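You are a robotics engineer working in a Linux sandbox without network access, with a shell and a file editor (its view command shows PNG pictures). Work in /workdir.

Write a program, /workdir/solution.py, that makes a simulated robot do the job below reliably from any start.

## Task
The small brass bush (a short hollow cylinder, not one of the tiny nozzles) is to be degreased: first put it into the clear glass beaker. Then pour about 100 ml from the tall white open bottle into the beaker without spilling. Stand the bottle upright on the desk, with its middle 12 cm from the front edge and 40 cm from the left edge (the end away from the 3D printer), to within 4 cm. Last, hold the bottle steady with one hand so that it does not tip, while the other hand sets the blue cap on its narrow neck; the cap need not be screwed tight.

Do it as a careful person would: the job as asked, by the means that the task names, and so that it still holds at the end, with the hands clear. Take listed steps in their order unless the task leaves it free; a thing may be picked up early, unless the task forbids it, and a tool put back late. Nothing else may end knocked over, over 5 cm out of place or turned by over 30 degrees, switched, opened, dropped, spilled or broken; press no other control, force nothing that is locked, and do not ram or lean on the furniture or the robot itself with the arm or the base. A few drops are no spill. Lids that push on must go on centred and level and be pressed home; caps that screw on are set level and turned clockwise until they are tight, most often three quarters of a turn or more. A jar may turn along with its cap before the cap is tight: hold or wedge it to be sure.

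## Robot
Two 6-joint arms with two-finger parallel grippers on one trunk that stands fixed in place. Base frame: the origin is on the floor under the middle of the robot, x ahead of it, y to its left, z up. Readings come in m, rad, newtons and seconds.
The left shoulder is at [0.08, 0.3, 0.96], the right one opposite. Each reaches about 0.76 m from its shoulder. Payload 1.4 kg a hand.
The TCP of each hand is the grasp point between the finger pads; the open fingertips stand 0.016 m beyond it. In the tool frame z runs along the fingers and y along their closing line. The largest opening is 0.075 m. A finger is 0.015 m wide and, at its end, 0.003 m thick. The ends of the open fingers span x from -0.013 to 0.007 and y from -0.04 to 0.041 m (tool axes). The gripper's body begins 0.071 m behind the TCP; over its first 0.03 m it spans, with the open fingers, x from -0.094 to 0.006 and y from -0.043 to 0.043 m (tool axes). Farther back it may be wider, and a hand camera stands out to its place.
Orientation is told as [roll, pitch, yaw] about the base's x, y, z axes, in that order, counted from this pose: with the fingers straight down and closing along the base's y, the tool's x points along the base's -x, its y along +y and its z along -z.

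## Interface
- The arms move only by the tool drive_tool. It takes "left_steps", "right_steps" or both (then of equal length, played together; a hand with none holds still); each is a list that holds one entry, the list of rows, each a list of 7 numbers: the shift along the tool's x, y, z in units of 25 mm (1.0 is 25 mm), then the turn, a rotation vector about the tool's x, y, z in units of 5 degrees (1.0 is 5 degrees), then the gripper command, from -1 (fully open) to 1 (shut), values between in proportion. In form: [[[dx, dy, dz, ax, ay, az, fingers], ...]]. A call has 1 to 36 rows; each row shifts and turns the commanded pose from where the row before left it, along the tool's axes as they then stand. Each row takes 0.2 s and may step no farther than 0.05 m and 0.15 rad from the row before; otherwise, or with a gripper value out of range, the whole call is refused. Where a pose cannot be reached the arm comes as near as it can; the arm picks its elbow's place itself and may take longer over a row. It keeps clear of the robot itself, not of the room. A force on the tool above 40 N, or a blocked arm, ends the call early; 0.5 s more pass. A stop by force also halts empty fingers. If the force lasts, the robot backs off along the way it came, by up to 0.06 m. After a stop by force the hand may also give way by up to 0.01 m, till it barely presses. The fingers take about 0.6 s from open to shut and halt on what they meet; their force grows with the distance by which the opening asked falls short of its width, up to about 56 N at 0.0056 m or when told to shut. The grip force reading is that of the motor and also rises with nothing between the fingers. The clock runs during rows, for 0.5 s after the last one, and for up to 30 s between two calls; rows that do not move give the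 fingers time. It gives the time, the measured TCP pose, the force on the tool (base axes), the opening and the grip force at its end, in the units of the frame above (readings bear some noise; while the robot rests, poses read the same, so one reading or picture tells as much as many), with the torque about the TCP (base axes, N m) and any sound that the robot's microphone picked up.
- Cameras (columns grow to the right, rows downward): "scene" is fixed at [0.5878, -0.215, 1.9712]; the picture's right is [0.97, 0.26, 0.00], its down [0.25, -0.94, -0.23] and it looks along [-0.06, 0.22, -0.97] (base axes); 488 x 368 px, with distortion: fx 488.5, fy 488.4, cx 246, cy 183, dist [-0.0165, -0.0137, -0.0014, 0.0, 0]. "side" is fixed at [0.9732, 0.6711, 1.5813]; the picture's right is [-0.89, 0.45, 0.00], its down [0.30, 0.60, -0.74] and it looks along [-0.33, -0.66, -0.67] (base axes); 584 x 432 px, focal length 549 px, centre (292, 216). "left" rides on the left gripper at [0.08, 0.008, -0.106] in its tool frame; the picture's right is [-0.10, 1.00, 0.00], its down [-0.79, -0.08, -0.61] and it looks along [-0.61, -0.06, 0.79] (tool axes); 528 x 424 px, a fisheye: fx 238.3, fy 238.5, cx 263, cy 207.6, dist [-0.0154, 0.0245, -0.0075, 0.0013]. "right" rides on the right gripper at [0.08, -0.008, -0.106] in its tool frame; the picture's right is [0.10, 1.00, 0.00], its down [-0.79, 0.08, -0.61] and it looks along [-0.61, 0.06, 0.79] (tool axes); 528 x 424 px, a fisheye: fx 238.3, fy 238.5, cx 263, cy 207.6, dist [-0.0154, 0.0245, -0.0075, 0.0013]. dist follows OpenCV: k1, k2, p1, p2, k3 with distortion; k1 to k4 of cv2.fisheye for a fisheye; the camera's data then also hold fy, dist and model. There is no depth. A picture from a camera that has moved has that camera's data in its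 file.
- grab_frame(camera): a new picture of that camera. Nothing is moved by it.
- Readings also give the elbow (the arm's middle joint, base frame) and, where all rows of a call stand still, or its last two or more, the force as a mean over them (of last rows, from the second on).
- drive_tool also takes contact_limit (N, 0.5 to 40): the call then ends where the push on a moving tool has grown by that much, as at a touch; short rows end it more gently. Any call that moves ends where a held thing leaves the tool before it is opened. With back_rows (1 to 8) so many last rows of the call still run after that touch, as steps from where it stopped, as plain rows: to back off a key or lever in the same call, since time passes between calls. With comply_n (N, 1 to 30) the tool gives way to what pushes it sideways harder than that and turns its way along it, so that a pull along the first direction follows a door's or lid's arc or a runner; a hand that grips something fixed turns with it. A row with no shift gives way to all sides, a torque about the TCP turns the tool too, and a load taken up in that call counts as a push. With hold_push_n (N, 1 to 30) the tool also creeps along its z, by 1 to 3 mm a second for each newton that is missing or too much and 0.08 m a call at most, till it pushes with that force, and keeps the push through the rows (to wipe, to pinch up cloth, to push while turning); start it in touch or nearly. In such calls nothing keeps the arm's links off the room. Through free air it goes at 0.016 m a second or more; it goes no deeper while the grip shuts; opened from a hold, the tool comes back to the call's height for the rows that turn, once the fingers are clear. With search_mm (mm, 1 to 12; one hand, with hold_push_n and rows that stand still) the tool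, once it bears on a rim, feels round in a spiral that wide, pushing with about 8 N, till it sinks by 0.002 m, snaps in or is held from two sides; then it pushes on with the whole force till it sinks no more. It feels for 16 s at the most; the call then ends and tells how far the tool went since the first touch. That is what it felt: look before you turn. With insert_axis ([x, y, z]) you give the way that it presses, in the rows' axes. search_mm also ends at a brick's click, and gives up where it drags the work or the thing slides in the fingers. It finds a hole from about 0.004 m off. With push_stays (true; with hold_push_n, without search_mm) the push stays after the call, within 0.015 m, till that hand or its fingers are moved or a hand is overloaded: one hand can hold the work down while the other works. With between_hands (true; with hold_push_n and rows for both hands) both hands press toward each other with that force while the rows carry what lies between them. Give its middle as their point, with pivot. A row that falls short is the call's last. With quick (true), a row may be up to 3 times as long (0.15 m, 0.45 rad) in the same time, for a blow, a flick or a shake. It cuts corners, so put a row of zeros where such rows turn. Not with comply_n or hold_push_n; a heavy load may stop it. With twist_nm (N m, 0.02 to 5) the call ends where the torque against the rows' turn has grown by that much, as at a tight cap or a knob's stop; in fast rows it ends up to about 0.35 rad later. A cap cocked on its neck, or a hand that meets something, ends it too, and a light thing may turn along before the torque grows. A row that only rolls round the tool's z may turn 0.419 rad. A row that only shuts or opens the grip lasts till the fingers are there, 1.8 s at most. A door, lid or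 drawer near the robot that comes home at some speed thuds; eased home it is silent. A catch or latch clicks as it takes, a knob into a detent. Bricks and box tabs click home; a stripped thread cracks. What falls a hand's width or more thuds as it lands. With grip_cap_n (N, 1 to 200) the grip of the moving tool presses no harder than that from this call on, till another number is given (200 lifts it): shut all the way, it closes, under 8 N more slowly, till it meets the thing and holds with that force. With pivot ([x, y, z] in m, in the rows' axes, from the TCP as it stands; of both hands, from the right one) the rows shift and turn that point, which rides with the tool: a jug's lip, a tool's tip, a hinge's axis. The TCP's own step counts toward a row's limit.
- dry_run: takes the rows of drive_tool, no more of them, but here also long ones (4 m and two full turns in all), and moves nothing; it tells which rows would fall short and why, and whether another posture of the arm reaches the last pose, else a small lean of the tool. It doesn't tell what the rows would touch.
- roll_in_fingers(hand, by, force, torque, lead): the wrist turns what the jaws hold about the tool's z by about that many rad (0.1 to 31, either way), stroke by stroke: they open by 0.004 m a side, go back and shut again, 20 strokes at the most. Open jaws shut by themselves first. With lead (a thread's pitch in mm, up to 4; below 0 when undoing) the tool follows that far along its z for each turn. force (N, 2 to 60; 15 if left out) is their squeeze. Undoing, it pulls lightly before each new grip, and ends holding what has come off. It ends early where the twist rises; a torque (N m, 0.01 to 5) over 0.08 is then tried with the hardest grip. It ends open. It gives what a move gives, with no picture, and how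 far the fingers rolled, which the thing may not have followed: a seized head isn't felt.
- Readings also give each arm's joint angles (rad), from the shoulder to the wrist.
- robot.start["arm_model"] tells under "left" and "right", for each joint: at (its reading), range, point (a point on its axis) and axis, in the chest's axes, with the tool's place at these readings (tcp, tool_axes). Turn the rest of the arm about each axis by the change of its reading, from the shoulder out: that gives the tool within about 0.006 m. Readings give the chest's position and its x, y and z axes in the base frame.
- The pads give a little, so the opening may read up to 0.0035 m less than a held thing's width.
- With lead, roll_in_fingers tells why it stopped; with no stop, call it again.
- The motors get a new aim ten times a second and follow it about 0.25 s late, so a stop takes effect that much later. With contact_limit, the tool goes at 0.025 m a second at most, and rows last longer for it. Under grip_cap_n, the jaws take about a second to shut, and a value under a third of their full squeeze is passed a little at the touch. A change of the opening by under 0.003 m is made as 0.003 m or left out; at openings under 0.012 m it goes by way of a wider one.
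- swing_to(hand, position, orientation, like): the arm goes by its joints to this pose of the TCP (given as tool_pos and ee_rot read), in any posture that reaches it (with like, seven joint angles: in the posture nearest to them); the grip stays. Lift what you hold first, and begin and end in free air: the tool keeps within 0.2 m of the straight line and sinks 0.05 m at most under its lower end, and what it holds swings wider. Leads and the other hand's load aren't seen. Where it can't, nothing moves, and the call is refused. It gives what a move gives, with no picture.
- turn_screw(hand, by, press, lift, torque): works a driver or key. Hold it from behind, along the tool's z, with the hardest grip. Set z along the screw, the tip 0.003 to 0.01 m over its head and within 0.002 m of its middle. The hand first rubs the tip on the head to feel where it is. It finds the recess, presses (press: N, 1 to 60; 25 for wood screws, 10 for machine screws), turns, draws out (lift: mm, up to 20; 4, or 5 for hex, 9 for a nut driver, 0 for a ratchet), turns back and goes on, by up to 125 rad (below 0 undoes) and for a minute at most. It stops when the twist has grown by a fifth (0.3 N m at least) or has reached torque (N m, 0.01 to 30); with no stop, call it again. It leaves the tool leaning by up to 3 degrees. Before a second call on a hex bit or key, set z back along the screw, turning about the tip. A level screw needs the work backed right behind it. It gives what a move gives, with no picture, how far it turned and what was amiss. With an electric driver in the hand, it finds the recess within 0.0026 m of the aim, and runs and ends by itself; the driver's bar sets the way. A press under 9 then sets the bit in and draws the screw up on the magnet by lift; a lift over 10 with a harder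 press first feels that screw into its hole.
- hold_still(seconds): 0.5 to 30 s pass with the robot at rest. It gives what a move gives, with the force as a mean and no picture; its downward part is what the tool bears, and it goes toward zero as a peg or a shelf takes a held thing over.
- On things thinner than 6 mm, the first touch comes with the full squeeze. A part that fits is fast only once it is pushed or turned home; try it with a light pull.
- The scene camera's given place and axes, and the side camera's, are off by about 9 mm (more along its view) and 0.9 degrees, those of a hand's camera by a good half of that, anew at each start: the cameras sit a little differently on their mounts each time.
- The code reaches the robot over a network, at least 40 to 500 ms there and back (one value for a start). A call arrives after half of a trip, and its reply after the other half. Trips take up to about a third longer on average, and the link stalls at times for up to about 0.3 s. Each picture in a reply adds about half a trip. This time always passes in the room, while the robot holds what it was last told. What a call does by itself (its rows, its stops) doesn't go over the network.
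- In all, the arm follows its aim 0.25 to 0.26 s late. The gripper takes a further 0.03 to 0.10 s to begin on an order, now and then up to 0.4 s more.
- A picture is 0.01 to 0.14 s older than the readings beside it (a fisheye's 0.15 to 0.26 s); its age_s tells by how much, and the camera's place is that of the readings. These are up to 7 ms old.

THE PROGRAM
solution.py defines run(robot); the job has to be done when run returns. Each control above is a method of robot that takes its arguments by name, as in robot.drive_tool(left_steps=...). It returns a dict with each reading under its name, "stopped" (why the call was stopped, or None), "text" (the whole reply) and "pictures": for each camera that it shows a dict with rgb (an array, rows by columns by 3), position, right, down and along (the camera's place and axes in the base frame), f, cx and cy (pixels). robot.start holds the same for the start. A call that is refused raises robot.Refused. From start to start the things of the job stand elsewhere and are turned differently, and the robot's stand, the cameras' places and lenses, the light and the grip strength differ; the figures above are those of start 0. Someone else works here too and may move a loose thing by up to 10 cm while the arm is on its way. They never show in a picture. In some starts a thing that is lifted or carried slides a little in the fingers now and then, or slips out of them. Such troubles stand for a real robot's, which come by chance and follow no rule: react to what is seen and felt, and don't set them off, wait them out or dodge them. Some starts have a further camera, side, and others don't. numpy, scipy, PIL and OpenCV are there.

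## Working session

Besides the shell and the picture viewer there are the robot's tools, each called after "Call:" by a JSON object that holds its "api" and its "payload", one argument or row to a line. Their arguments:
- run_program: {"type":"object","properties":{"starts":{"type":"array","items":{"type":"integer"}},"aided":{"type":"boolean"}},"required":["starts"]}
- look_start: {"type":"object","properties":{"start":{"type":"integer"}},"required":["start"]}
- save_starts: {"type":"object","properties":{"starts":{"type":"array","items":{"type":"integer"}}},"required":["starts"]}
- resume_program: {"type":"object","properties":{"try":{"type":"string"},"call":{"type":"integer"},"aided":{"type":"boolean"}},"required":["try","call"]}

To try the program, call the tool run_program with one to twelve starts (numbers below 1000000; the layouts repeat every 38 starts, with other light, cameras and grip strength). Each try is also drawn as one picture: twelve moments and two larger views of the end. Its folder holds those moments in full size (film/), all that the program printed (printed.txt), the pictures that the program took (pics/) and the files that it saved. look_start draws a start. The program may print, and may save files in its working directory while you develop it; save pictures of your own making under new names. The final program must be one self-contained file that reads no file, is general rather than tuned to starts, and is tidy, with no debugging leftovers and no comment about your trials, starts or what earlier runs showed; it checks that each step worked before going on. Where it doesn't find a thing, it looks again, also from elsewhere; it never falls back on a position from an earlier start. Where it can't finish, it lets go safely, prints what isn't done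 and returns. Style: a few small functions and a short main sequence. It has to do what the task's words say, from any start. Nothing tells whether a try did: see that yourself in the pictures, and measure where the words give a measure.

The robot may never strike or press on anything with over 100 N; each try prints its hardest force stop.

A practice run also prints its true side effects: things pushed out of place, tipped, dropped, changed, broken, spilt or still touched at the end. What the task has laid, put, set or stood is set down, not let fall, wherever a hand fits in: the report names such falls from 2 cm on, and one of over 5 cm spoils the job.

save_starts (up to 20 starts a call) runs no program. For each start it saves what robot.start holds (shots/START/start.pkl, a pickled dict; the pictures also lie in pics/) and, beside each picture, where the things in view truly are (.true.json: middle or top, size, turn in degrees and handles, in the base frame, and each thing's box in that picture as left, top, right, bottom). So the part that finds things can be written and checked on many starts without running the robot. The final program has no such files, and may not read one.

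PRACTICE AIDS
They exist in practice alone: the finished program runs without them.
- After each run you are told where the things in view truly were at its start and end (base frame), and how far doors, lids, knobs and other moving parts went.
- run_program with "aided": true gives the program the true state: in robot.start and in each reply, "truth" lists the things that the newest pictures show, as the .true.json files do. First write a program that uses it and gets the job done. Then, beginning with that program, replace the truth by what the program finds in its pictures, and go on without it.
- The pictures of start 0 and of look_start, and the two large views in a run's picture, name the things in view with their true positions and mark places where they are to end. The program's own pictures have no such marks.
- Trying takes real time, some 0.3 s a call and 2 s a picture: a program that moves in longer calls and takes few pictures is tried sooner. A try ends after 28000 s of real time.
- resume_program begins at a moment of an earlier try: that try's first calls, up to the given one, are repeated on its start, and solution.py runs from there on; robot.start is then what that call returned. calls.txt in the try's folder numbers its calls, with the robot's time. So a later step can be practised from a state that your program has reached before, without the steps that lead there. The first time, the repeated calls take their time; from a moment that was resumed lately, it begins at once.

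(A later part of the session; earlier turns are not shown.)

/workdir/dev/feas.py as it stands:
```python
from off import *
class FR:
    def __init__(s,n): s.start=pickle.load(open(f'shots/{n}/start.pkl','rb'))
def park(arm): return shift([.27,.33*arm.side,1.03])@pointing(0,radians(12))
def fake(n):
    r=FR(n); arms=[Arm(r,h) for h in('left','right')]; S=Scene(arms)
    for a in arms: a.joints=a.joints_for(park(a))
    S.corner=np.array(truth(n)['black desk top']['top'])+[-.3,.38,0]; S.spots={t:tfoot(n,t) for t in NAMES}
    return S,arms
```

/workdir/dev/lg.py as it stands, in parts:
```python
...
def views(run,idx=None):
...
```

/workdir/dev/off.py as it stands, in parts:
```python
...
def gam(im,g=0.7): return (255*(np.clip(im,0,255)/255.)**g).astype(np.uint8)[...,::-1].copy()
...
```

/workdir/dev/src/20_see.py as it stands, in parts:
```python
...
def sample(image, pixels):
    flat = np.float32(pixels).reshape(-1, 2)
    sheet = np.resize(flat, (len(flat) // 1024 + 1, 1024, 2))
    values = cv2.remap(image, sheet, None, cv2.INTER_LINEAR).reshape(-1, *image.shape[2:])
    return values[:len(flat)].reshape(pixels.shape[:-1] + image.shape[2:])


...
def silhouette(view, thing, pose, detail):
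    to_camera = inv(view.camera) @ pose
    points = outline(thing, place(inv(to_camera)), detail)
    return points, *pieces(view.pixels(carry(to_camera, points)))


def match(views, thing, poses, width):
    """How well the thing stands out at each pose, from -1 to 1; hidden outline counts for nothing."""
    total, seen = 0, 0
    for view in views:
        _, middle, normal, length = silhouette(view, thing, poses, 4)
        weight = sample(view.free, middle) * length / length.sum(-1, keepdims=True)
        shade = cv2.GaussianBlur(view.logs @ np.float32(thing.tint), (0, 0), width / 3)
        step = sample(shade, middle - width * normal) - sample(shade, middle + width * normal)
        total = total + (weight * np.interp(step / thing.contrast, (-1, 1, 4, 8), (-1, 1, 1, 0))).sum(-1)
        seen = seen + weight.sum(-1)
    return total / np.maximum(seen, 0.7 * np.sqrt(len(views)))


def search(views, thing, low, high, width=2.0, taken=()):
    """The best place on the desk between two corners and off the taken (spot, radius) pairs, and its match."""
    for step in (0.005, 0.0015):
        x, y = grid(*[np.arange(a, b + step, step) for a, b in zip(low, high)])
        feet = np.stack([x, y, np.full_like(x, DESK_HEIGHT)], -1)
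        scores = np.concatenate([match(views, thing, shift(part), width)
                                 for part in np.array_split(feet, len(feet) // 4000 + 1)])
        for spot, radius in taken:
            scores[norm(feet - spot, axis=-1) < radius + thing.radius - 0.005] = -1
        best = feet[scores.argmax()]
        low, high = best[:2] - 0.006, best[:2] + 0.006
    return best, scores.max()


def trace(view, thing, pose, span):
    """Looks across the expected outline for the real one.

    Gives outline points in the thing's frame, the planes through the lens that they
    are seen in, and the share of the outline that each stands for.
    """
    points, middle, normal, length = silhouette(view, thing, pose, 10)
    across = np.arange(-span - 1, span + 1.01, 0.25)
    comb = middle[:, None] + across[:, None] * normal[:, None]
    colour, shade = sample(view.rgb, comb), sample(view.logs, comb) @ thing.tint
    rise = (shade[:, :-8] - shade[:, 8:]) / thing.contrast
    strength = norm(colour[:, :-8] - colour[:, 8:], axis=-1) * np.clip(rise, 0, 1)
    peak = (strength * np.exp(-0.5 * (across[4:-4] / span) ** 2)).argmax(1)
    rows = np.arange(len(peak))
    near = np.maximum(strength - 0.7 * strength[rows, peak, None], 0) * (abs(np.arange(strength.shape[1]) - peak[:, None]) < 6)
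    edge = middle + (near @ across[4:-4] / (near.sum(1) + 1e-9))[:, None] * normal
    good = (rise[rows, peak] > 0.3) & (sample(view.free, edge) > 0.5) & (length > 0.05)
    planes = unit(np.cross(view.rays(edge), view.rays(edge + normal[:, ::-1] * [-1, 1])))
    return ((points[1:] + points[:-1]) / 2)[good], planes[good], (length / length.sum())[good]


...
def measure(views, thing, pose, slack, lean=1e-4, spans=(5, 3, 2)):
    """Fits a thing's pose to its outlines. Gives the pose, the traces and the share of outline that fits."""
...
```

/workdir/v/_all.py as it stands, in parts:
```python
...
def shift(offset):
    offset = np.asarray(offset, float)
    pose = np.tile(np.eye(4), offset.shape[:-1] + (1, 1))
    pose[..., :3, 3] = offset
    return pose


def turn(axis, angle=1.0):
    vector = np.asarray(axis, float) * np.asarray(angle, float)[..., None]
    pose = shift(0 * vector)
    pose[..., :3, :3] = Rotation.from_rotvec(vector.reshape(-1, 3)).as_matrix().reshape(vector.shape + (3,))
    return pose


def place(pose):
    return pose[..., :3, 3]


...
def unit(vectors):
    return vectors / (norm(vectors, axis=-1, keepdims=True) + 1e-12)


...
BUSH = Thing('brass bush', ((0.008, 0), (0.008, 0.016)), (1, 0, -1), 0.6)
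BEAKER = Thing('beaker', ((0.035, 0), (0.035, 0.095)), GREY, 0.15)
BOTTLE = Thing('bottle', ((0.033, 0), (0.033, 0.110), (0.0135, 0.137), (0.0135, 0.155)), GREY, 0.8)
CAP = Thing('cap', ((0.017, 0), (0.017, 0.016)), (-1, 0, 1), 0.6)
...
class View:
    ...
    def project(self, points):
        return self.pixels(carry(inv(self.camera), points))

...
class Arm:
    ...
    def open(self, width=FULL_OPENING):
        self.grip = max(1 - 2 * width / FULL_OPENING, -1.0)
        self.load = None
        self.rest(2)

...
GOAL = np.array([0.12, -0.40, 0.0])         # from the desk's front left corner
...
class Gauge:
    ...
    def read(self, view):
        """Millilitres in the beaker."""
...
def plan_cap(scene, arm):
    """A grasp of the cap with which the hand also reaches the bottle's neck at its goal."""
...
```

```bash
cd /workdir && python3 dev/lg.py 013_start13 pics 25,35,36,39,45,47 && cp v/a.png v/b.png && python3 dev/lg.py 013_start1 pics 17 2 && python3 dev/lg.py 013_start13 calls 44 82; cat dev/summ.py dev/mont.py
```

```text
44 l t76.3 n1 d [  0.8  -4.6   0.7] p [730.4  50.9 826.7] q [-22  81  26  14  -1  21] f [-6  3  1] w29.7 
45 l t77.1 n1 d [  0.0   0.0   0.0] p [730.4  50.8 827.0] q [-22  81  26  14  -1  21] f [ 0  1 -1] w29.7 
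47 l t78.2 n1 d [ 10.0  -4.7   7.1] p [733.4  51.7 828.1] q [-22  81  26  13  -1  21] f [-8  2  3] w29.7 
48 l t79.8 n5 d [ 22.5  -9.7  12.3] p [731.4  51.9 794.2] q [-22  85  24  12  -1  22] f [ 5 -3 -1] w29.7 
49 l t80.6 n1 d [  4.9  -2.6   3.2] p [731.7  50.6 792.6] q [-22  86  23  12  -1  22] f [ 1 -1  3] w29.7 
50 l t81.5 n1 d [  4.3  -1.2   2.0] p [728.4  52.6 777.4] q [-22  88  21  13  -1  21] f [ 2  0 -1] w29.7 
51 l t82.3 n1 d [ -9.9   3.7  -3.0] p [727.1  52.3 772.0] q [-22  88  23  12  -1  21] f [ 7 -3 -3] w29.7 
52 l t83.1 n1 d [-14.4   6.5  -4.6] p [730.6  51.8 784.2] q [-22  87  23  12  -1  21] f [ 1  0 -2] w29.7 
53 l t84.0 n1 d [ -3.4   1.1  -1.1] p [733.4  49.5 795.4] q [-22  86  23  11  -1  21] f [10 -4 -4] w29.7 
54 l t84.8 n1 d [  0.0   0.0   0.0] p [732.9  50.4 793.1] q [-22  86  23  11  -1  21] f [ 4 -1 -1] w29.7 
56 l t85.9 n1 d [  9.9  -3.8   4.9] p [735.6  48.4 798.6] q [-22  86  22  11  -1  21] f [-8  3  2] w29.7 
57 l t87.4 n2 d [ 25.9  -9.1   9.7] p [732.4  51.7 771.1] q [-22  88  23   9  -1  21] f [2 0 0] w29.7 STOP
58 l t89.7 n8 d [-41.1  17.0 -30.4] p [725.9  54.4 807.2] q [-22  82  27  14  -1  21] f [-8  3 -1] w29.7 
59 l t90.8 n1 d [-15.9   6.6  -6.0] p [731.0  53.0 829.7] q [-22  81  25  15  -1  21] f [ 8 -3 -3] w29.7 
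60 l t92.0 n2 d [  4.3  -2.2   1.2] p [728.7  53.0 824.3] q [-22  80  28  14  -1  21] f [14 -5 -4] w29.7 
61 l t92.7 n1 d [  0.0   0.0   0.0] p [728.9  53.3 824.0] q [-22  80  27  14  -1  21] f [ 8 -2 -2] w29.7 
63 l t94.8 n1 d [  0.0   0.0   0.0] p [728.9  53.3 824.1] q [-22  80  27  14  -1  21] f [ 8 -3 -2] w29.7 
65 l t95.9 n1 d [  9.2  -3.0   6.6] p [730.5  52.3 823.0] q [-22  80  28  12  -1  21] f [0 0 0] w29.7 
66 l t97.5 n5 d [ 18.4  -6.5  11.3] p [733.8  51.6 810.0] q [-22  83  25  12  -1  21] f [-7  3  1] w29.7 
67 l t98.5 n2 d [ 18.5  -6.3   8.9] p [733.2  52.5 792.7] q [-22  86  22  12  -1  21] f [ 4 -1 -1] w29.7 
68 l t99.5 n2 d [  4.1  -1.2   0.8] p [726.6  54.9 771.1] q [-22  86  26  10  -1  21] f [ 8 -4 -2] w29.7 
69 l t100.5 n2 d [-16.4   7.2  -4.9] p [734.4  51.5 794.5] q [-21  87  21  12  -1  22] f [ 7 -4 -3] w29.7 
70 l t101.5 n2 d [  6.4  -1.6   0.4] p [728.5  55.8 779.7] q [-21  86  26  11  -1  21] f [ 1 -2  0] w29.7 
71 l t102.3 n1 d [ -9.5   2.7  -1.5] p [733.3  53.4 794.1] q [-21  86  24  12  -1  21] f [-6  2  1] w29.7 
72 l t103.1 n1 d [  0.0   0.0   0.0] p [733.4  53.2 794.8] q [-21  86  23  12  -1  21] f [-3  2 -1] w29.7 
74 l t105.2 n5 d [ 10.3  -4.2   6.5] p [736.2  52.3 789.7] q [-21  87  22  10  -1  21] f [ 5 -3 -2] w29.7 
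75 l t106.2 n2 d [ 18.5  -7.6   6.6] p [732.2  53.9 771.8] q [-21  88  22  10  -1  21] f [ 2 -1  0] w29.7 
76 l t107.0 n1 d [  2.0  -1.0   1.2] p [732.8  53.4 769.8] q [-21  88  23   9  -1  21] f [ 0 -2  2] w29.7 
77 l t110.4 n5 d [  0.0   0.0   0.0] p [735.7  52.5 774.8] q [-21  89  22   9  -1  22] f [-8  3  4] w14.9 
78 l t112.1 n5 d [-37.0  15.0 -29.0] p [727.6  55.2 808.2] q [-21  86  18  19  -1  21] f [0 0 1] w14.9 
79 l t117.6 n11 d [ 56.5 104.7 -194.7] p [574.7 169.2 936.4] q [-22  53  42  63 -29 -18] f [ 9 -3  1] w14.9 
80 l t120.4 n11 d [127.2 -18.8 -21.9] p [443.6 175.5 910.7] q [-18  27  86  52   1   5] f [-1  0  0] w14.9 
81 l t122.5 n7 d [ 57.6 -29.9  10.3] p [384.2 170.3 884.5] q [-22  12 113  34   0   2] f [ 3 -2  0] w14.9 
82 l t123.3 n1 d [  0.0  -0.0   0.0] p [384.1 170.1 884.5] q [-22  12 113  34   0   2] f [ 3 -1  0] w14.9 
import json,glob,pickle,sys,os
import numpy as np
def truth(s):
    T={}
    for f in sorted(glob.glob(f'shots/{s}/pics/*.true.json')):
        for t in json.load(open(f))['things']:
            k=t['name']
            c=t.get('centre',t.get('top'))
            if k in T and np.linalg.norm(np.array(T[k].get('centre',T[k].get('top')))-c)>0.002: k=k+'2'
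            T.setdefault(k,t)
    return T
if __name__=='__main__':
  for s in sorted(int(x) for x in os.listdir('shots')):
    T=truth(s); d=pickle.load(open(f'shots/{s}/start.pkl','rb'))
    g=lambda n: (T[n].get('centre',T[n].get('top')) if n in T else None)
    print(s,'side' in d['pictures'],'desk',g('black desk top'),T['black desk top']['yaw'],T['black desk top']['size'],'bush',g('brass bush'),T.get('brass bush',{}).get('tilt'),'beak',g('lab beaker'),'bot',g('alcohol bottle'),'cap',g('alcohol bottle cap'),'tower',g('printed test tower'))
import sys,cv2,numpy as np
def mont(files,out,cols=3,scale=1.0,labels=None):
    ims=[]
    for i,f in enumerate(files):
        im=cv2.imread(f) if isinstance(f,str) else f
        im=cv2.resize(im,None,fx=scale,fy=scale,interpolation=cv2.INTER_CUBIC)
        cv2.putText(im,labels[i] if labels else (f[-28:] if isinstance(f,str) else str(i)),(3,14),0,0.45,(0,255,255),1)
        ims.append(im)
    h=max(i.shape[0] for i in ims); w=max(i.shape[1] for i in ims)
    rows=(len(ims)+cols-1)//cols
    M=np.zeros((rows*h,cols*w,3),np.uint8)
    for i,im in enumerate(ims): M[i//cols*h:i//cols*h+im.shape[0],i%cols*w:i%cols*w+im.shape[1]]=im
    cv2.imwrite(out,M)
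if __name__=='__main__':
    mont(sys.argv[4:],sys.argv[1],int(sys.argv[2]),float(sys.argv[3]))
```

View /workdir/v/b.png

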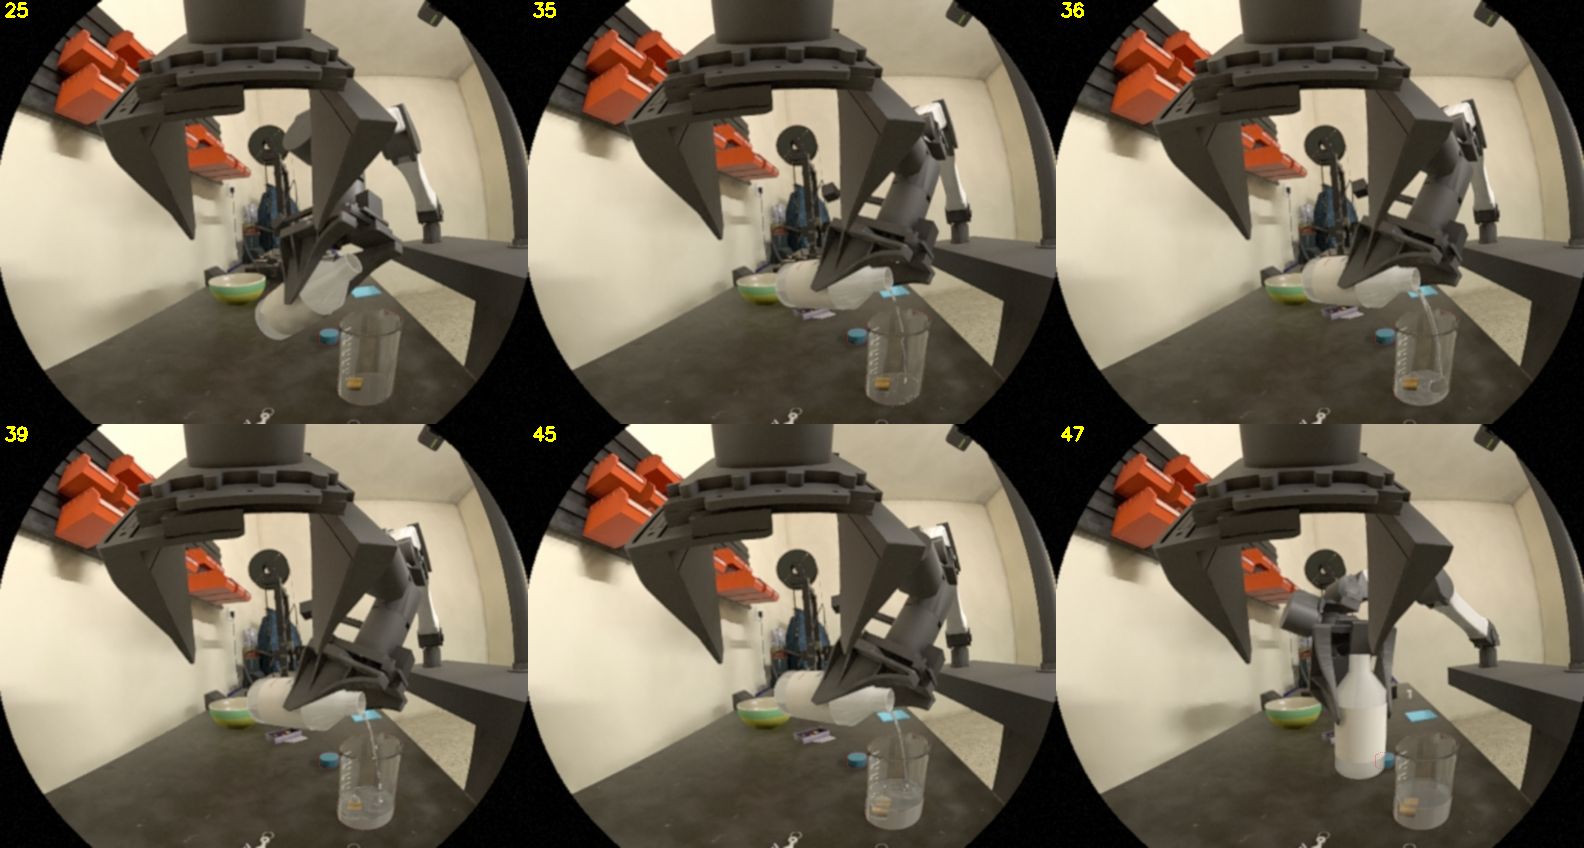

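View /workdir/v/a.png

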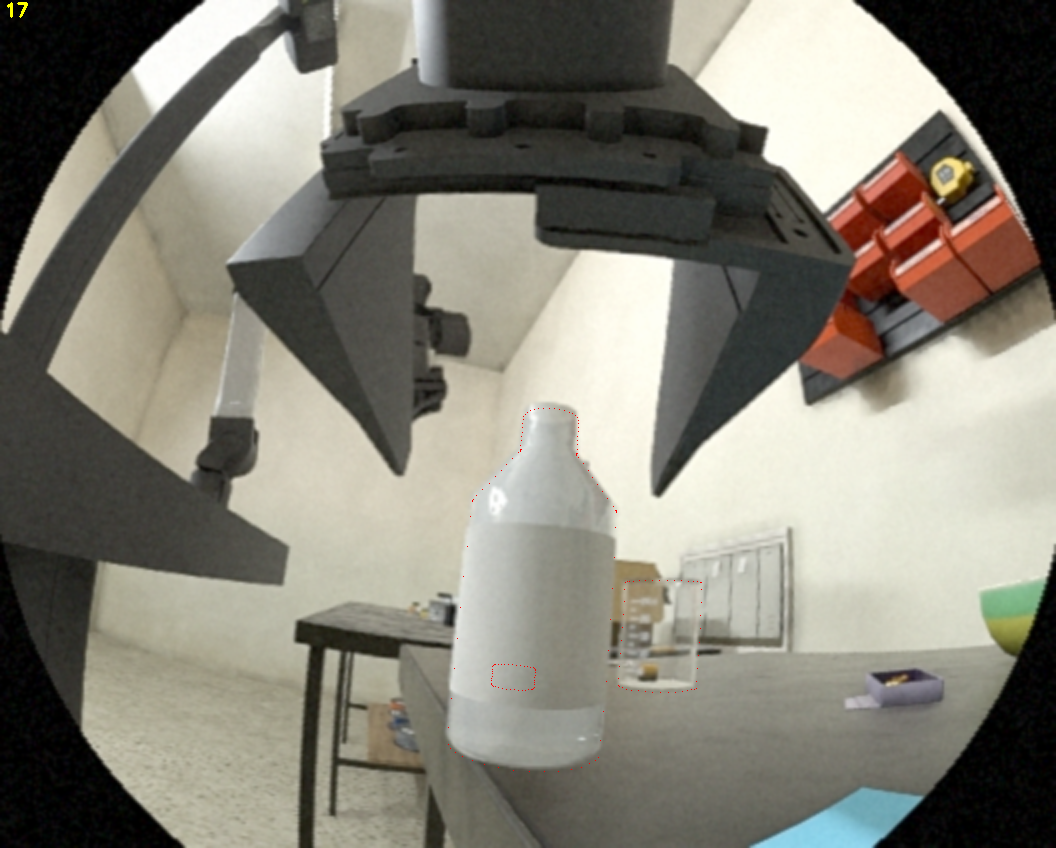

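```bash
cd /workdir && cat > dev/t1.py <<'E'
from lg import *
V=views('013_start13',[25,46,47]); ims=[]
for v in V:
    f=v.state['spots']['beaker']; c=v.project(f[None]+.045*Z)[0].astype(int)
    im=gam(v.rgb,.8)[c[1]-60:c[1]+60,c[0]-45:c[0]+45]; z=6
    im=cv2.resize(im,None,fx=z,fy=z,interpolation=cv2.INTER_CUBIC)
    for h in (.004,.0324):
        ring=f+place(turn(Z,np.linspace(0,6.28,40))@shift(.0335*X))+h*Z
        for u in v.project(ring): cv2.circle(im,np.round((u-c+[45,60]+.5)*z-.5).astype(int).tolist(),1,(0,0,255))
    ims.append(im[::-1,::-1])
cv2.imwrite('v/a.png',np.hstack(ims))
E
python3 dev/t1.py
cat > dev/t2.py <<'E'
from feas import *
for n in range(38):
    S,arms=fake(n); g=S.corner+GOAL
    print(n,'goal',(g[:2]*1e3).round(),*['%s %s'%(t.name[:3],((S.spots[t]-g)[:2]*1e3).round()) for t in (CAP,BEAKER,BOTTLE,BUSH)])
E
python3 dev/t2.py | sed 's/\.0//g'
```

```text
0 goal [570 -100] cap [ -4  80] bea [-45 221] bot [ 30 -48] bra [184 248]
1 goal [470 -100] cap [-50 141] bea [ 77 136] bot [-95 -29] bra [202 246]
2 goal [370 -150] cap [ 33  80] bea [ 65 150] bot [-52  39] bra [331 181]
3 goal [520 -100] cap [  8  80] bea [ 45 206] bot [-60 -47] bra [205 290]
4 goal [520 -100] cap [-50 137] bea [ 27 226] bot [  6   9] bra [183 248]
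5 goal [520 -100] cap [-50  46] bea [ 74 123] bot [ 28   0] bra [137  39]
6 goal [570 -100] cap [ -6  80] bea [106 118] bot [-75 -30] bra [150 213]
7 goal [370 -150] cap [-50 115] bea [105 108] bot [-36  33] bra [292 184]
8 goal [470 -150] cap [-50  19] bea [  5 105] bot [  9 -102] bra [245  63]
9 goal [570 -100] cap [  8  80] bea [ -1 189] bot [-29 -95] bra [141 164]
10 goal [520 -100] cap [-50 120] bea [ 72 195] bot [-45 -71] bra [140 136]
11 goal [270 -150] cap [ 67  80] bea [191  65] bot [  4 -35] bra [369 244]
12 goal [520 -50] cap [ 16  80] bea [126  86] bot [-15 -91] bra [180 219]
13 goal [370 -50] cap [ 59  80] bea [ 19 220] bot [-77 -22] bra [369 102]
14 goal [470 -150] cap [-50 112] bea [ 54 183] bot [ -7 -42] bra [ 83 258]
15 goal [520 -50] cap [ -8  80] bea [ 40 176] bot [  9   0] bra [237 275]
16 goal [470 -100] cap [ 83  80] bea [221 261] bot [-74 -51] bra [247  68]
17 goal [420   0] cap [ 25  80] bea [130 172] bot [-88  80] bra [348 221]
18 goal [470 -150] cap [ 53  80] bea [137 192] bot [-81  16] bra [214 246]
19 goal [470 -100] cap [-16  80] bea [ 75 175] bot [ 50 -65] bra [106  65]
20 goal [520 -150] cap [  6  80] bea [-29 178] bot [-76  32] bra [ 96 130]
21 goal [470 -150] cap [-50  31] bea [ 92 195] bot [ 38 -67] bra [213  68]
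22 goal [470 -100] cap [-50  23] bea [-15 174] bot [-65 -81] bra [ 97 235]
23 goal [570 -100] cap [ 22  80] bea [162 119] bot [-75  66] bra [104 193]
24 goal [470 -150] cap [-50 110] bea [ 86 110] bot [-65  -9] bra [189 182]
25 goal [570 -50] cap [-50 127] bea [108 122] bot [-43 -26] bra [200 224]
26 goal [370 -50] cap [  1  80] bea [-43 183] bot [-29 -72] bra [349 170]
27 goal [470 -100] cap [-50  45] bea [ 50 189] bot [ 33 -29] bra [231 204]
28 goal [520 -50] cap [-50  52] bea [ 91 136] bot [ 42 -61] bra [135 232]
29 goal [470 -100] cap [-50  37] bea [ 53 107] bot [-51 -59] bra [147 158]
30 goal [520 -50] cap [ 73  80] bea [251  64] bot [-69  -3] bra [233 159]
31 goal [520 -150] cap [-50  35] bea [-63 170] bot [-59 -81] bra [137 161]
32 goal [520 -100] cap [ 37  80] bea [126  57] bot [ 24 -153] bra [217 218]
33 goal [520 -100] cap [ 12  80] bea [112 145] bot [ 40 -86] bra [220 234]
34 goal [470 -100] cap [ 19  80] bea [104 110] bot [-72  17] bra [281 227]
35 goal [420   0] cap [ 30  80] bea [209 120] bot [-68  68] bra [282  38]
36 goal [320 -100] cap [ 56  80] bea [173  63] bot [-53 -53] bra [286 195]
37 goal [470 -50] cap [-50  17] bea [-22 123] bot [-42 -101] bra [248 102]
```

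View /workdir/v/a.png

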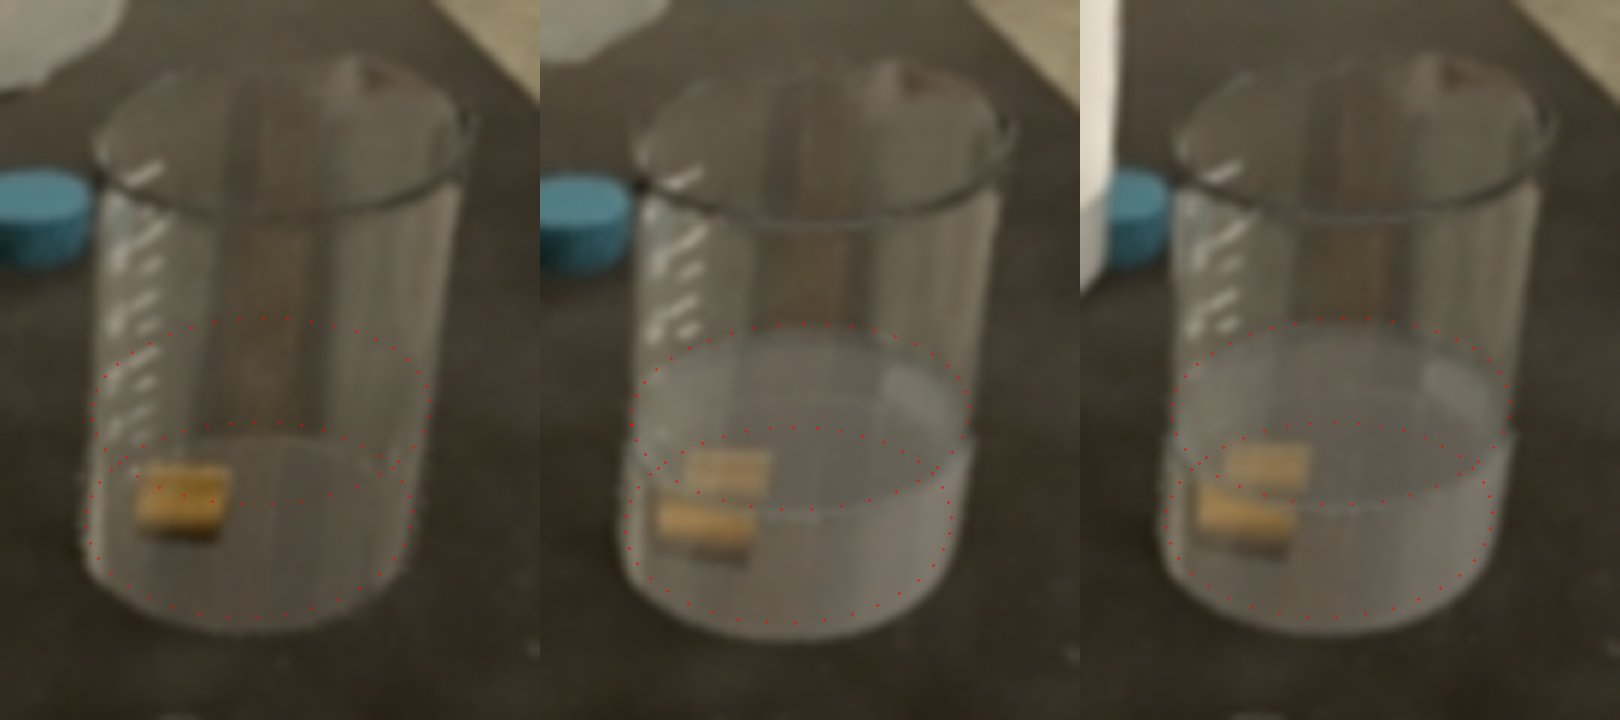

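```bash
cd /workdir
cat > dev/t2.py <<'E'
from feas import *
import off
for n in range(38):
    S,arms=fake(n); g=S.corner+GOAL; del S.spots[BUSH]
    d=S.spots[CAP]-g; S.spots[BOTTLE]=g-unit(d)*np.clip(.065-norm(d),0,.012); out=[]
    for a in arms:
        off.DBG=lambda *x,**k: out.append('%s %s %s'%(a.name[0],x[1],x[2]))
        try: plan_cap(S,a)
        except Trouble: pass
    print(n,(g[:2]*1e3).round(),(d[:2]*1e3).round(),*out)
E
python3 dev/t2.py | sed 's/\.0\b//g'
```

```text
0 [570 -100] [ -4  80] l 0.12 [-10  52] r 0.37 [-60  55]
1 [470 -100] [-50 141] l 0.04 [  0  35] r 0.04 [  0  42]
2 [370 -150] [ 33  80] l inf [-80   0] r inf [-80   0]
3 [520 -100] [  8  80] l 0.1 [-20  52] r 0.35 [-70  55]
4 [520 -100] [-50 137] l 0.05 [ -0  42] r 0.04 [ -0  35]
5 [520 -100] [-50  46] l 0.06 [  0  48] r 0.08 [-70  48]
6 [570 -100] [ -6  80] l 0.1 [-40  48] r 0.31 [-60  55]
7 [370 -150] [-50 115] l 0.04 [  0  35] r 0.04 [  0  25]
8 [470 -150] [-50  19] l 0.12 [ 30  52] r 0.11 [-30  52]
9 [570 -100] [  8  80] l inf [-80   0] r inf [-80   0]
10 [520 -100] [-50 120] l 0.05 [  0  42] r 0.04 [  0  25]
11 [270 -150] [ 67  80] l 0.05 [-50  42] r 0.08 [ 50   0]
12 [520 -50] [ 16  80] l 0.07 [-50  48] r inf [-80   0]
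13 [370 -50] [ 59  80] l 0.06 [-70  42] r 0.12 [ 50  15]
14 [470 -150] [-50 112] l 0.05 [  0  42] r 0.04 [  0  25]
15 [520 -50] [ -8  80] l 0.15 [-10  52] r 0.27 [-70  52]
16 [470 -100] [ 83  80] l 0.05 [-10  35] r 0.07 [-60  35]
17 [420   0] [ 25  80] l 0.06 [-60  48] r 0.6 [ 60  15]
18 [470 -150] [ 53  80] l 0.08 [-50  48] r 0.22 [ 70  15]
19 [470 -100] [-16  80] l 0.05 [-30  48] r 0.11 [-80  48]
20 [520 -150] [  6  80] l inf [-80   0] r inf [-80   0]
21 [470 -150] [-50  31] l 0.08 [ 20  48] r 0.08 [-60  48]
22 [470 -100] [-50  23] l 0.07 [ 20  48] r 0.09 [-60  48]
23 [570 -100] [ 22  80] l 0.11 [-50  48] r 1.37 [-60  55]
24 [470 -150] [-50 110] l 0.05 [  0  42] r 0.04 [  0  35]
25 [570 -50] [-50 127] l 0.05 [  0  48] r 0.04 [ -0  35]
26 [370 -50] [  1  80] l 0.47 [-50  35] r 0.66 [ 70  15]
27 [470 -100] [-50  45] l 0.06 [ -0  48] r 0.08 [-80  48]
28 [520 -50] [-50  52] l 0.05 [-10  48] r 0.07 [-80  48]
29 [470 -100] [-50  37] l 0.07 [ 10  48] r 0.08 [-70  48]
30 [520 -50] [ 73  80] l 0.07 [-60  48] r 0.28 [-50  52]
31 [520 -150] [-50  35] l 0.08 [ 10  48] r 0.08 [-60  48]
32 [520 -100] [ 37  80] l 0.14 [-30  52] r 0.85 [-70  55]
33 [520 -100] [ 12  80] l 0.07 [-40  48] r 0.45 [-70  55]
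34 [470 -100] [ 19  80] l 0.32 [-10  55] r 0.31 [-80  55]
35 [420   0] [ 30  80] l 0.06 [-60  48] r 0.69 [ 60  15]
36 [320 -100] [ 56  80] l 0.06 [-50  48] r 0.13 [ 50  15]
37 [470 -50] [-50  17] l 0.09 [ 20  48] r 0.1 [-50  48]
```

```bash
cd /workdir && ls runs | tr '\n' ' ' && python3 - <<'E'
import re
p='dev/src/20_see.py'; s=open(p).read()
old=s[s.index('def match('):s.index('def search(')]
new='''def match(views, thing, poses, width):
    """How well the thing stands out at each pose, from -1 to 1; hidden outline counts for nothing."""
    total, seen = 0, 0
    for view in views:
        _, middle, normal, length = silhouette(view, thing, poses, 4)
        weight = sample(view.free, middle) * length / length.sum(-1, keepdims=True)
        shade = cv2.GaussianBlur(view.logs @ np.float32(thing.tint), (0, 0), width / 3)
        inside = sample(shade, middle - width * normal)
        step = inside - sample(shade, middle + width * normal)
        score = np.interp(step / thing.contrast, (-1, 1, 4, 8), (-1, 1, 1, 0))
        if thing is BOTTLE:         # before the light wall, any edge round a smooth inside will do
            rough = abs(inside - sample(shade, middle - 3 * width * normal))
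            score = np.where(inside > np.median(shade), (abs(step) - rough) / (abs(step) + rough + 0.04), score / 2) + score.clip(0) / 2
        total = total + (weight * score.clip(None, 1)).sum(-1)
        seen = seen + weight.sum(-1)
    return total / np.maximum(seen, 0.7 * np.sqrt(len(views)))


'''
open('v/new_match.py','w').write(new)
E
cat > dev/t3.py <<'E'
from lg import *
import off
old=off.match
exec(open('v/new_match.py').read(),off.__dict__); new=off.match
for run,idx in (('013_start1',[0,1,2,4,5,6,7,9,17]),('013_start13',[0,1,2,4,5,6,7,9,20,21,22])):
    V=views(run,idx); st=V[-1].state; spot=st['spots']['bottle']
    for v in V:
        if v.i<10: v.arm.errors=st['errors'][v.arm.name=='right']
        w=np.clip(0.9/norm(spot-place(v.camera)),2,6); o=[]
        for m in (old,new):
            off.match=m
            f,s=search([v],BOTTLE,spot[:2]-.015,spot[:2]+.015,w); f2,s2=search([v],BOTTLE,spot[:2]-.13,spot[:2]+.13,w,[(spot,.005)])
            o.append('%.2f (%.0f) rival %.2f'%(s,1e3*norm(f-spot),s2))
        print(run,v.i,*o,sep=' | ')
E
python3 dev/t3.py
```

```text
003_start0 004_start0 005_start0 006_start2 006_start3 006_start5 007_start5 008_start3 008_start5 009_start0 009_start11 009_start13 009_start17 009_start23 009_start26 009_start30 009_start32 009_start8 009_start9 010_start9 011_start13 012_start1 012_start13 012_start23 013_start1 013_start13 013_start1 | 0 | 0.89 (5) rival 0.52 | 0.94 (4) rival 0.58
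013_start1 | 1 | 0.67 (2) rival 0.36 | 0.79 (2) rival 0.42
013_start1 | 2 | 0.56 (0) rival 0.22 | 0.79 (2) rival 0.46
013_start1 | 4 | 0.00 (30) rival 0.26 | 0.00 (30) rival 0.26
013_start1 | 5 | 0.89 (2) rival 0.42 | 0.91 (2) rival 0.49
013_start1 | 6 | 0.69 (2) rival 0.26 | 0.68 (0) rival 0.32
013_start1 | 7 | 0.23 (16) rival 0.17 | 0.54 (3) rival 0.30
013_start1 | 9 | 0.00 (30) rival 0.14 | 0.00 (30) rival 0.13
013_start1 | 17 | 0.30 (10) rival 0.31 | 0.55 (2) rival 0.38
013_start13 | 0 | 0.87 (2) rival 0.42 | 0.88 (3) rival 0.56
013_start13 | 1 | 0.39 (1) rival 0.28 | 0.41 (4) rival 0.30
013_start13 | 2 | 0.68 (2) rival 0.30 | 0.77 (2) rival 0.35
013_start13 | 4 | 0.00 (30) rival 0.13 | 0.00 (30) rival 0.14
013_start13 | 5 | 0.86 (0) rival 0.44 | 0.88 (2) rival 0.56
013_start13 | 6 | 0.00 (30) rival 0.18 | 0.00 (30) rival 0.13
013_start13 | 7 | 0.37 (5) rival 0.26 | 0.57 (0) rival 0.28
013_start13 | 9 | 0.00 (30) rival 0.07 | 0.00 (30) rival 0.06
013_start13 | 20 | 0.48 (1) rival 0.37 | 0.66 (6) rival 0.43
013_start13 | 21 | 0.47 (3) rival 0.37 | 0.64 (2) rival 0.43
013_start13 | 22 | 0.41 (2) rival 0.44 | 0.56 (12) rival 0.44
```

```bash
cd /workdir && cat > v/new_match.py <<'E'
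def match(views, thing, poses, width):
    """How well the thing stands out at each pose, from -1 to 1; hidden outline counts for nothing."""
    total, seen = 0, 0
    for view in views:
        _, middle, normal, length = silhouette(view, thing, poses, 4)
        weight = sample(view.free, middle) * length / length.sum(-1, keepdims=True)
        shade = cv2.GaussianBlur(view.logs @ np.float32(thing.tint), (0, 0), width / 3)
        step = sample(shade, middle - width * normal) - sample(shade, middle + width * normal)
        score = np.interp(step / thing.contrast, (-1, 1, 4, 8), (-1, 1, 1, 0))
        if thing is BOTTLE:         # before the light wall, a faint edge of either sign has to do
            along = width * normal[..., ::-1] * [-1, 1]
            askew = sample(shade, middle - along) - sample(shade, middle + along)
            faint = (step ** 2 - askew ** 2) / (step ** 2 + askew ** 2 + EPS ** 2)
            score = np.where(step > -0.5, np.maximum(score, K * faint), score) if MODE==0 else  np.where(abs(step) < 0.5, K * faint, score) if MODE==1 else faint
        total = total + (weight * score).sum(-1)
        seen = seen + weight.sum(-1)
    return total / np.maximum(seen, 0.7 * np.sqrt(len(views)))
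E
cat > dev/t3.py <<'E'
from lg import *
import off
old=off.match
exec(open('v/new_match.py').read(),off.__dict__); new=off.match
for run,idx in (('013_start1',[0,1,2,5,6,7,17]),('013_start13',[0,1,2,5,7,20,21,22])):
    V=views(run,idx); st=V[-1].state; spot=st['spots']['bottle']
    for v in V:
        if v.i<10: v.arm.errors=st['errors'][v.arm.name=='right']
        w=np.clip(0.9/norm(spot-place(v.camera)),2,6); o=[]
        for m,off.MODE,off.K,off.EPS in ((old,0,0,0),(new,0,.8,.06),(new,1,.8,.06),(new,1,.8,.12),(new,2,1,.08)):
            off.match=m
            f,s=search([v],BOTTLE,spot[:2]-.015,spot[:2]+.015,w); f2,s2=search([v],BOTTLE,spot[:2]-.13,spot[:2]+.13,w,[(spot,.005)])
            o.append('%.2f (%2.0f) r %.2f'%(s,1e3*norm(f-spot),s2))
        print(run[-2:],'%2d'%v.i,*o,sep=' | ')
E
python3 dev/t3.py
```

```text
t1 |  0 | 0.89 ( 5) r 0.52 | 0.93 ( 4) r 0.62 | 0.93 ( 2) r 0.56 | 0.91 ( 2) r 0.51 | 0.91 ( 2) r 0.52
t1 |  1 | 0.67 ( 2) r 0.36 | 0.81 ( 2) r 0.48 | 0.79 ( 2) r 0.39 | 0.77 ( 2) r 0.37 | 0.82 ( 2) r 0.44
t1 |  2 | 0.56 ( 0) r 0.22 | 0.74 ( 0) r 0.49 | 0.69 ( 0) r 0.42 | 0.66 ( 0) r 0.37 | 0.77 ( 5) r 0.46
t1 |  5 | 0.89 ( 2) r 0.42 | 0.91 ( 2) r 0.55 | 0.89 ( 2) r 0.47 | 0.89 ( 2) r 0.45 | 0.90 ( 0) r 0.48
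t1 |  6 | 0.69 ( 2) r 0.26 | 0.77 ( 2) r 0.37 | 0.72 ( 2) r 0.27 | 0.71 ( 2) r 0.23 | 0.66 ( 3) r 0.36
t1 |  7 | 0.23 (16) r 0.17 | 0.56 ( 2) r 0.33 | 0.54 ( 2) r 0.31 | 0.50 ( 2) r 0.24 | 0.62 ( 0) r 0.33
t1 | 17 | 0.30 (10) r 0.31 | 0.61 ( 6) r 0.48 | 0.58 ( 4) r 0.45 | 0.51 ( 4) r 0.35 | 0.69 ( 2) r 0.53
13 |  0 | 0.87 ( 2) r 0.42 | 0.90 ( 1) r 0.54 | 0.90 ( 1) r 0.50 | 0.89 ( 1) r 0.45 | 0.90 ( 2) r 0.56
13 |  1 | 0.39 ( 1) r 0.28 | 0.45 ( 4) r 0.39 | 0.42 ( 4) r 0.35 | 0.41 ( 4) r 0.29 | 0.40 ( 4) r 0.35
13 |  2 | 0.68 ( 2) r 0.30 | 0.83 ( 2) r 0.43 | 0.82 ( 2) r 0.32 | 0.79 ( 2) r 0.29 | 0.84 ( 0) r 0.40
13 |  5 | 0.86 ( 0) r 0.44 | 0.89 ( 0) r 0.59 | 0.84 ( 0) r 0.56 | 0.84 ( 0) r 0.51 | 0.85 ( 3) r 0.58
13 |  7 | 0.37 ( 5) r 0.26 | 0.53 ( 3) r 0.42 | 0.51 ( 2) r 0.36 | 0.50 ( 3) r 0.32 | 0.58 ( 3) r 0.40
13 | 20 | 0.48 ( 1) r 0.37 | 0.71 ( 5) r 0.49 | 0.67 ( 7) r 0.41 | 0.62 ( 7) r 0.36 | 0.75 (10) r 0.49
13 | 21 | 0.47 ( 3) r 0.37 | 0.71 ( 2) r 0.51 | 0.65 ( 4) r 0.47 | 0.61 ( 4) r 0.39 | 0.69 ( 4) r 0.56
13 | 22 | 0.41 ( 2) r 0.44 | 0.68 ( 8) r 0.54 | 0.65 ( 8) r 0.47 | 0.60 ( 8) r 0.40 | 0.72 (10) r 0.56
```

```bash
cd /workdir && python3 - <<'E'
p='dev/src/20_see.py'; s=open(p).read()
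s=s.replace('''        total = total + (weight * np.interp(step / thing.contrast, (-1, 1, 4, 8), (-1, 1, 1, 0))).sum(-1)
''','''        score = np.interp(step / thing.contrast, (-1, 1, 4, 8), (-1, 1, 1, 0))
        if thing is BOTTLE:         # before the light wall, a faint edge of either sign has to do
            along = width * normal[..., ::-1] * [-1, 1]
            askew = sample(shade, middle - along) - sample(shade, middle + along)
            score = np.where(abs(step) < 0.5, 0.8 * (step ** 2 - askew ** 2) / (step ** 2 + askew ** 2 + 0.01), score)
        total = total + (weight * score).sum(-1)
''')
s=s.replace('''    rise = (shade[:, :-8] - shade[:, 8:]) / thing.contrast
    strength = norm(colour[:, :-8] - colour[:, 8:], axis=-1) * np.clip(rise, 0, 1)
''','''    jump = norm(colour[:, :-8] - colour[:, 8:], axis=-1)
    rise = jump / 45 if thing is BOTTLE else (shade[:, :-8] - shade[:, 8:]) / thing.contrast
    strength = jump * np.clip(rise, 0, 1)
''')
open(p,'w').write(s)
E
cat > dev/t3.py <<'E'
from lg import *
import off
rng=np.random.default_rng(0)
for run,idx in (('013_start1',[0,1,2,5,6,7,17]),('013_start13',[0,1,2,5,7,20,21,22])):
    V=views(run,idx); st=V[-1].state; spot=st['spots']['bottle']
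    for v in V:
        if v.i<10: v.arm.errors=st['errors'][v.arm.name=='right']
        p,_,sh=measure([v],BOTTLE,shift(spot),.004,spans=(10,6,3,2)); o=[]
        for d in (.01,.02,.04,.08):
            r=[measure([v],BOTTLE,shift(spot+d*np.array([np.cos(a),np.sin(a),0])),.004,spans=(10,6,3,2)) for a in np.arange(8)*np.pi/4]
            o.append('%d ok, bad max %.2f'%(sum(norm(place(x[0]-p))<.005 for x in r),max([x[2] for x in r if norm(place(x[0]-p))>=.005],default=0)))
        print(run[-2:],'%2d'%v.i,(place(p)-spot)*1e3,'%.2f'%sh,*o,sep=' | ')
E
python3 dev/t3.py
```

```text
t1 |  0 | [  0.8  -1.0   1.0] | 0.69 | 8 ok, bad max 0.00 | 4 ok, bad max 0.69 | 0 ok, bad max 0.36 | 0 ok, bad max 0.38
t1 |  1 | [ -0.2   0.8   1.3] | 0.83 | 8 ok, bad max 0.00 | 4 ok, bad max 0.71 | 0 ok, bad max 0.37 | 0 ok, bad max 0.34
t1 |  2 | [ -0.6  -2.5   1.5] | 0.91 | 6 ok, bad max 0.82 | 3 ok, bad max 0.88 | 0 ok, bad max 0.83 | 0 ok, bad max 0.37
t1 |  5 | [ -0.1  -0.2   0.1] | 0.93 | 8 ok, bad max 0.00 | 6 ok, bad max 0.82 | 0 ok, bad max 0.48 | 0 ok, bad max 0.29
t1 |  6 | [  0.1   0.6  -0.6] | 0.53 | 8 ok, bad max 0.00 | 1 ok, bad max 0.24 | 0 ok, bad max 0.18 | 0 ok, bad max 0.17
t1 |  7 | [  0.4   0.4  -0.4] | 0.48 | 8 ok, bad max 0.00 | 0 ok, bad max 0.42 | 0 ok, bad max 0.39 | 0 ok, bad max 0.25
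t1 | 17 | [ -0.6  -1.0   2.1] | 0.77 | 8 ok, bad max 0.00 | 3 ok, bad max 0.65 | 0 ok, bad max 0.43 | 0 ok, bad max 0.39
13 |  0 | [  0.7  -0.4  -0.7] | 0.97 | 6 ok, bad max 0.87 | 4 ok, bad max 0.97 | 0 ok, bad max 0.97 | 0 ok, bad max 0.42
13 |  1 | [ -0.1   2.8  -0.6] | 0.29 | 5 ok, bad max 0.32 | 0 ok, bad max 0.20 | 0 ok, bad max 0.18 | 0 ok, bad max 0.13
13 |  2 | [ -1.1  -1.7   0.3] | 0.85 | 6 ok, bad max 0.75 | 3 ok, bad max 0.92 | 0 ok, bad max 0.86 | 0 ok, bad max 0.33
13 |  5 | [  0.1   0.2  -0.9] | 0.88 | 8 ok, bad max 0.00 | 4 ok, bad max 0.75 | 0 ok, bad max 0.88 | 0 ok, bad max 0.33
13 |  7 | [ -0.6   2.6  -1.9] | 0.39 | 3 ok, bad max 0.41 | 0 ok, bad max 0.42 | 0 ok, bad max 0.29 | 0 ok, bad max 0.29
13 | 20 | [ -1.2   1.8  -0.1] | 0.67 | 8 ok, bad max 0.00 | 1 ok, bad max 0.63 | 0 ok, bad max 0.55 | 0 ok, bad max 0.33
13 | 21 | [ -0.3   2.0   0.4] | 0.63 | 8 ok, bad max 0.00 | 2 ok, bad max 0.57 | 0 ok, bad max 0.54 | 0 ok, bad max 0.45
13 | 22 | [ -0.0   2.9   0.2] | 0.64 | 7 ok, bad max 0.30 | 2 ok, bad max 0.34 | 0 ok, bad max 0.45 | 0 ok, bad max 0.33
```

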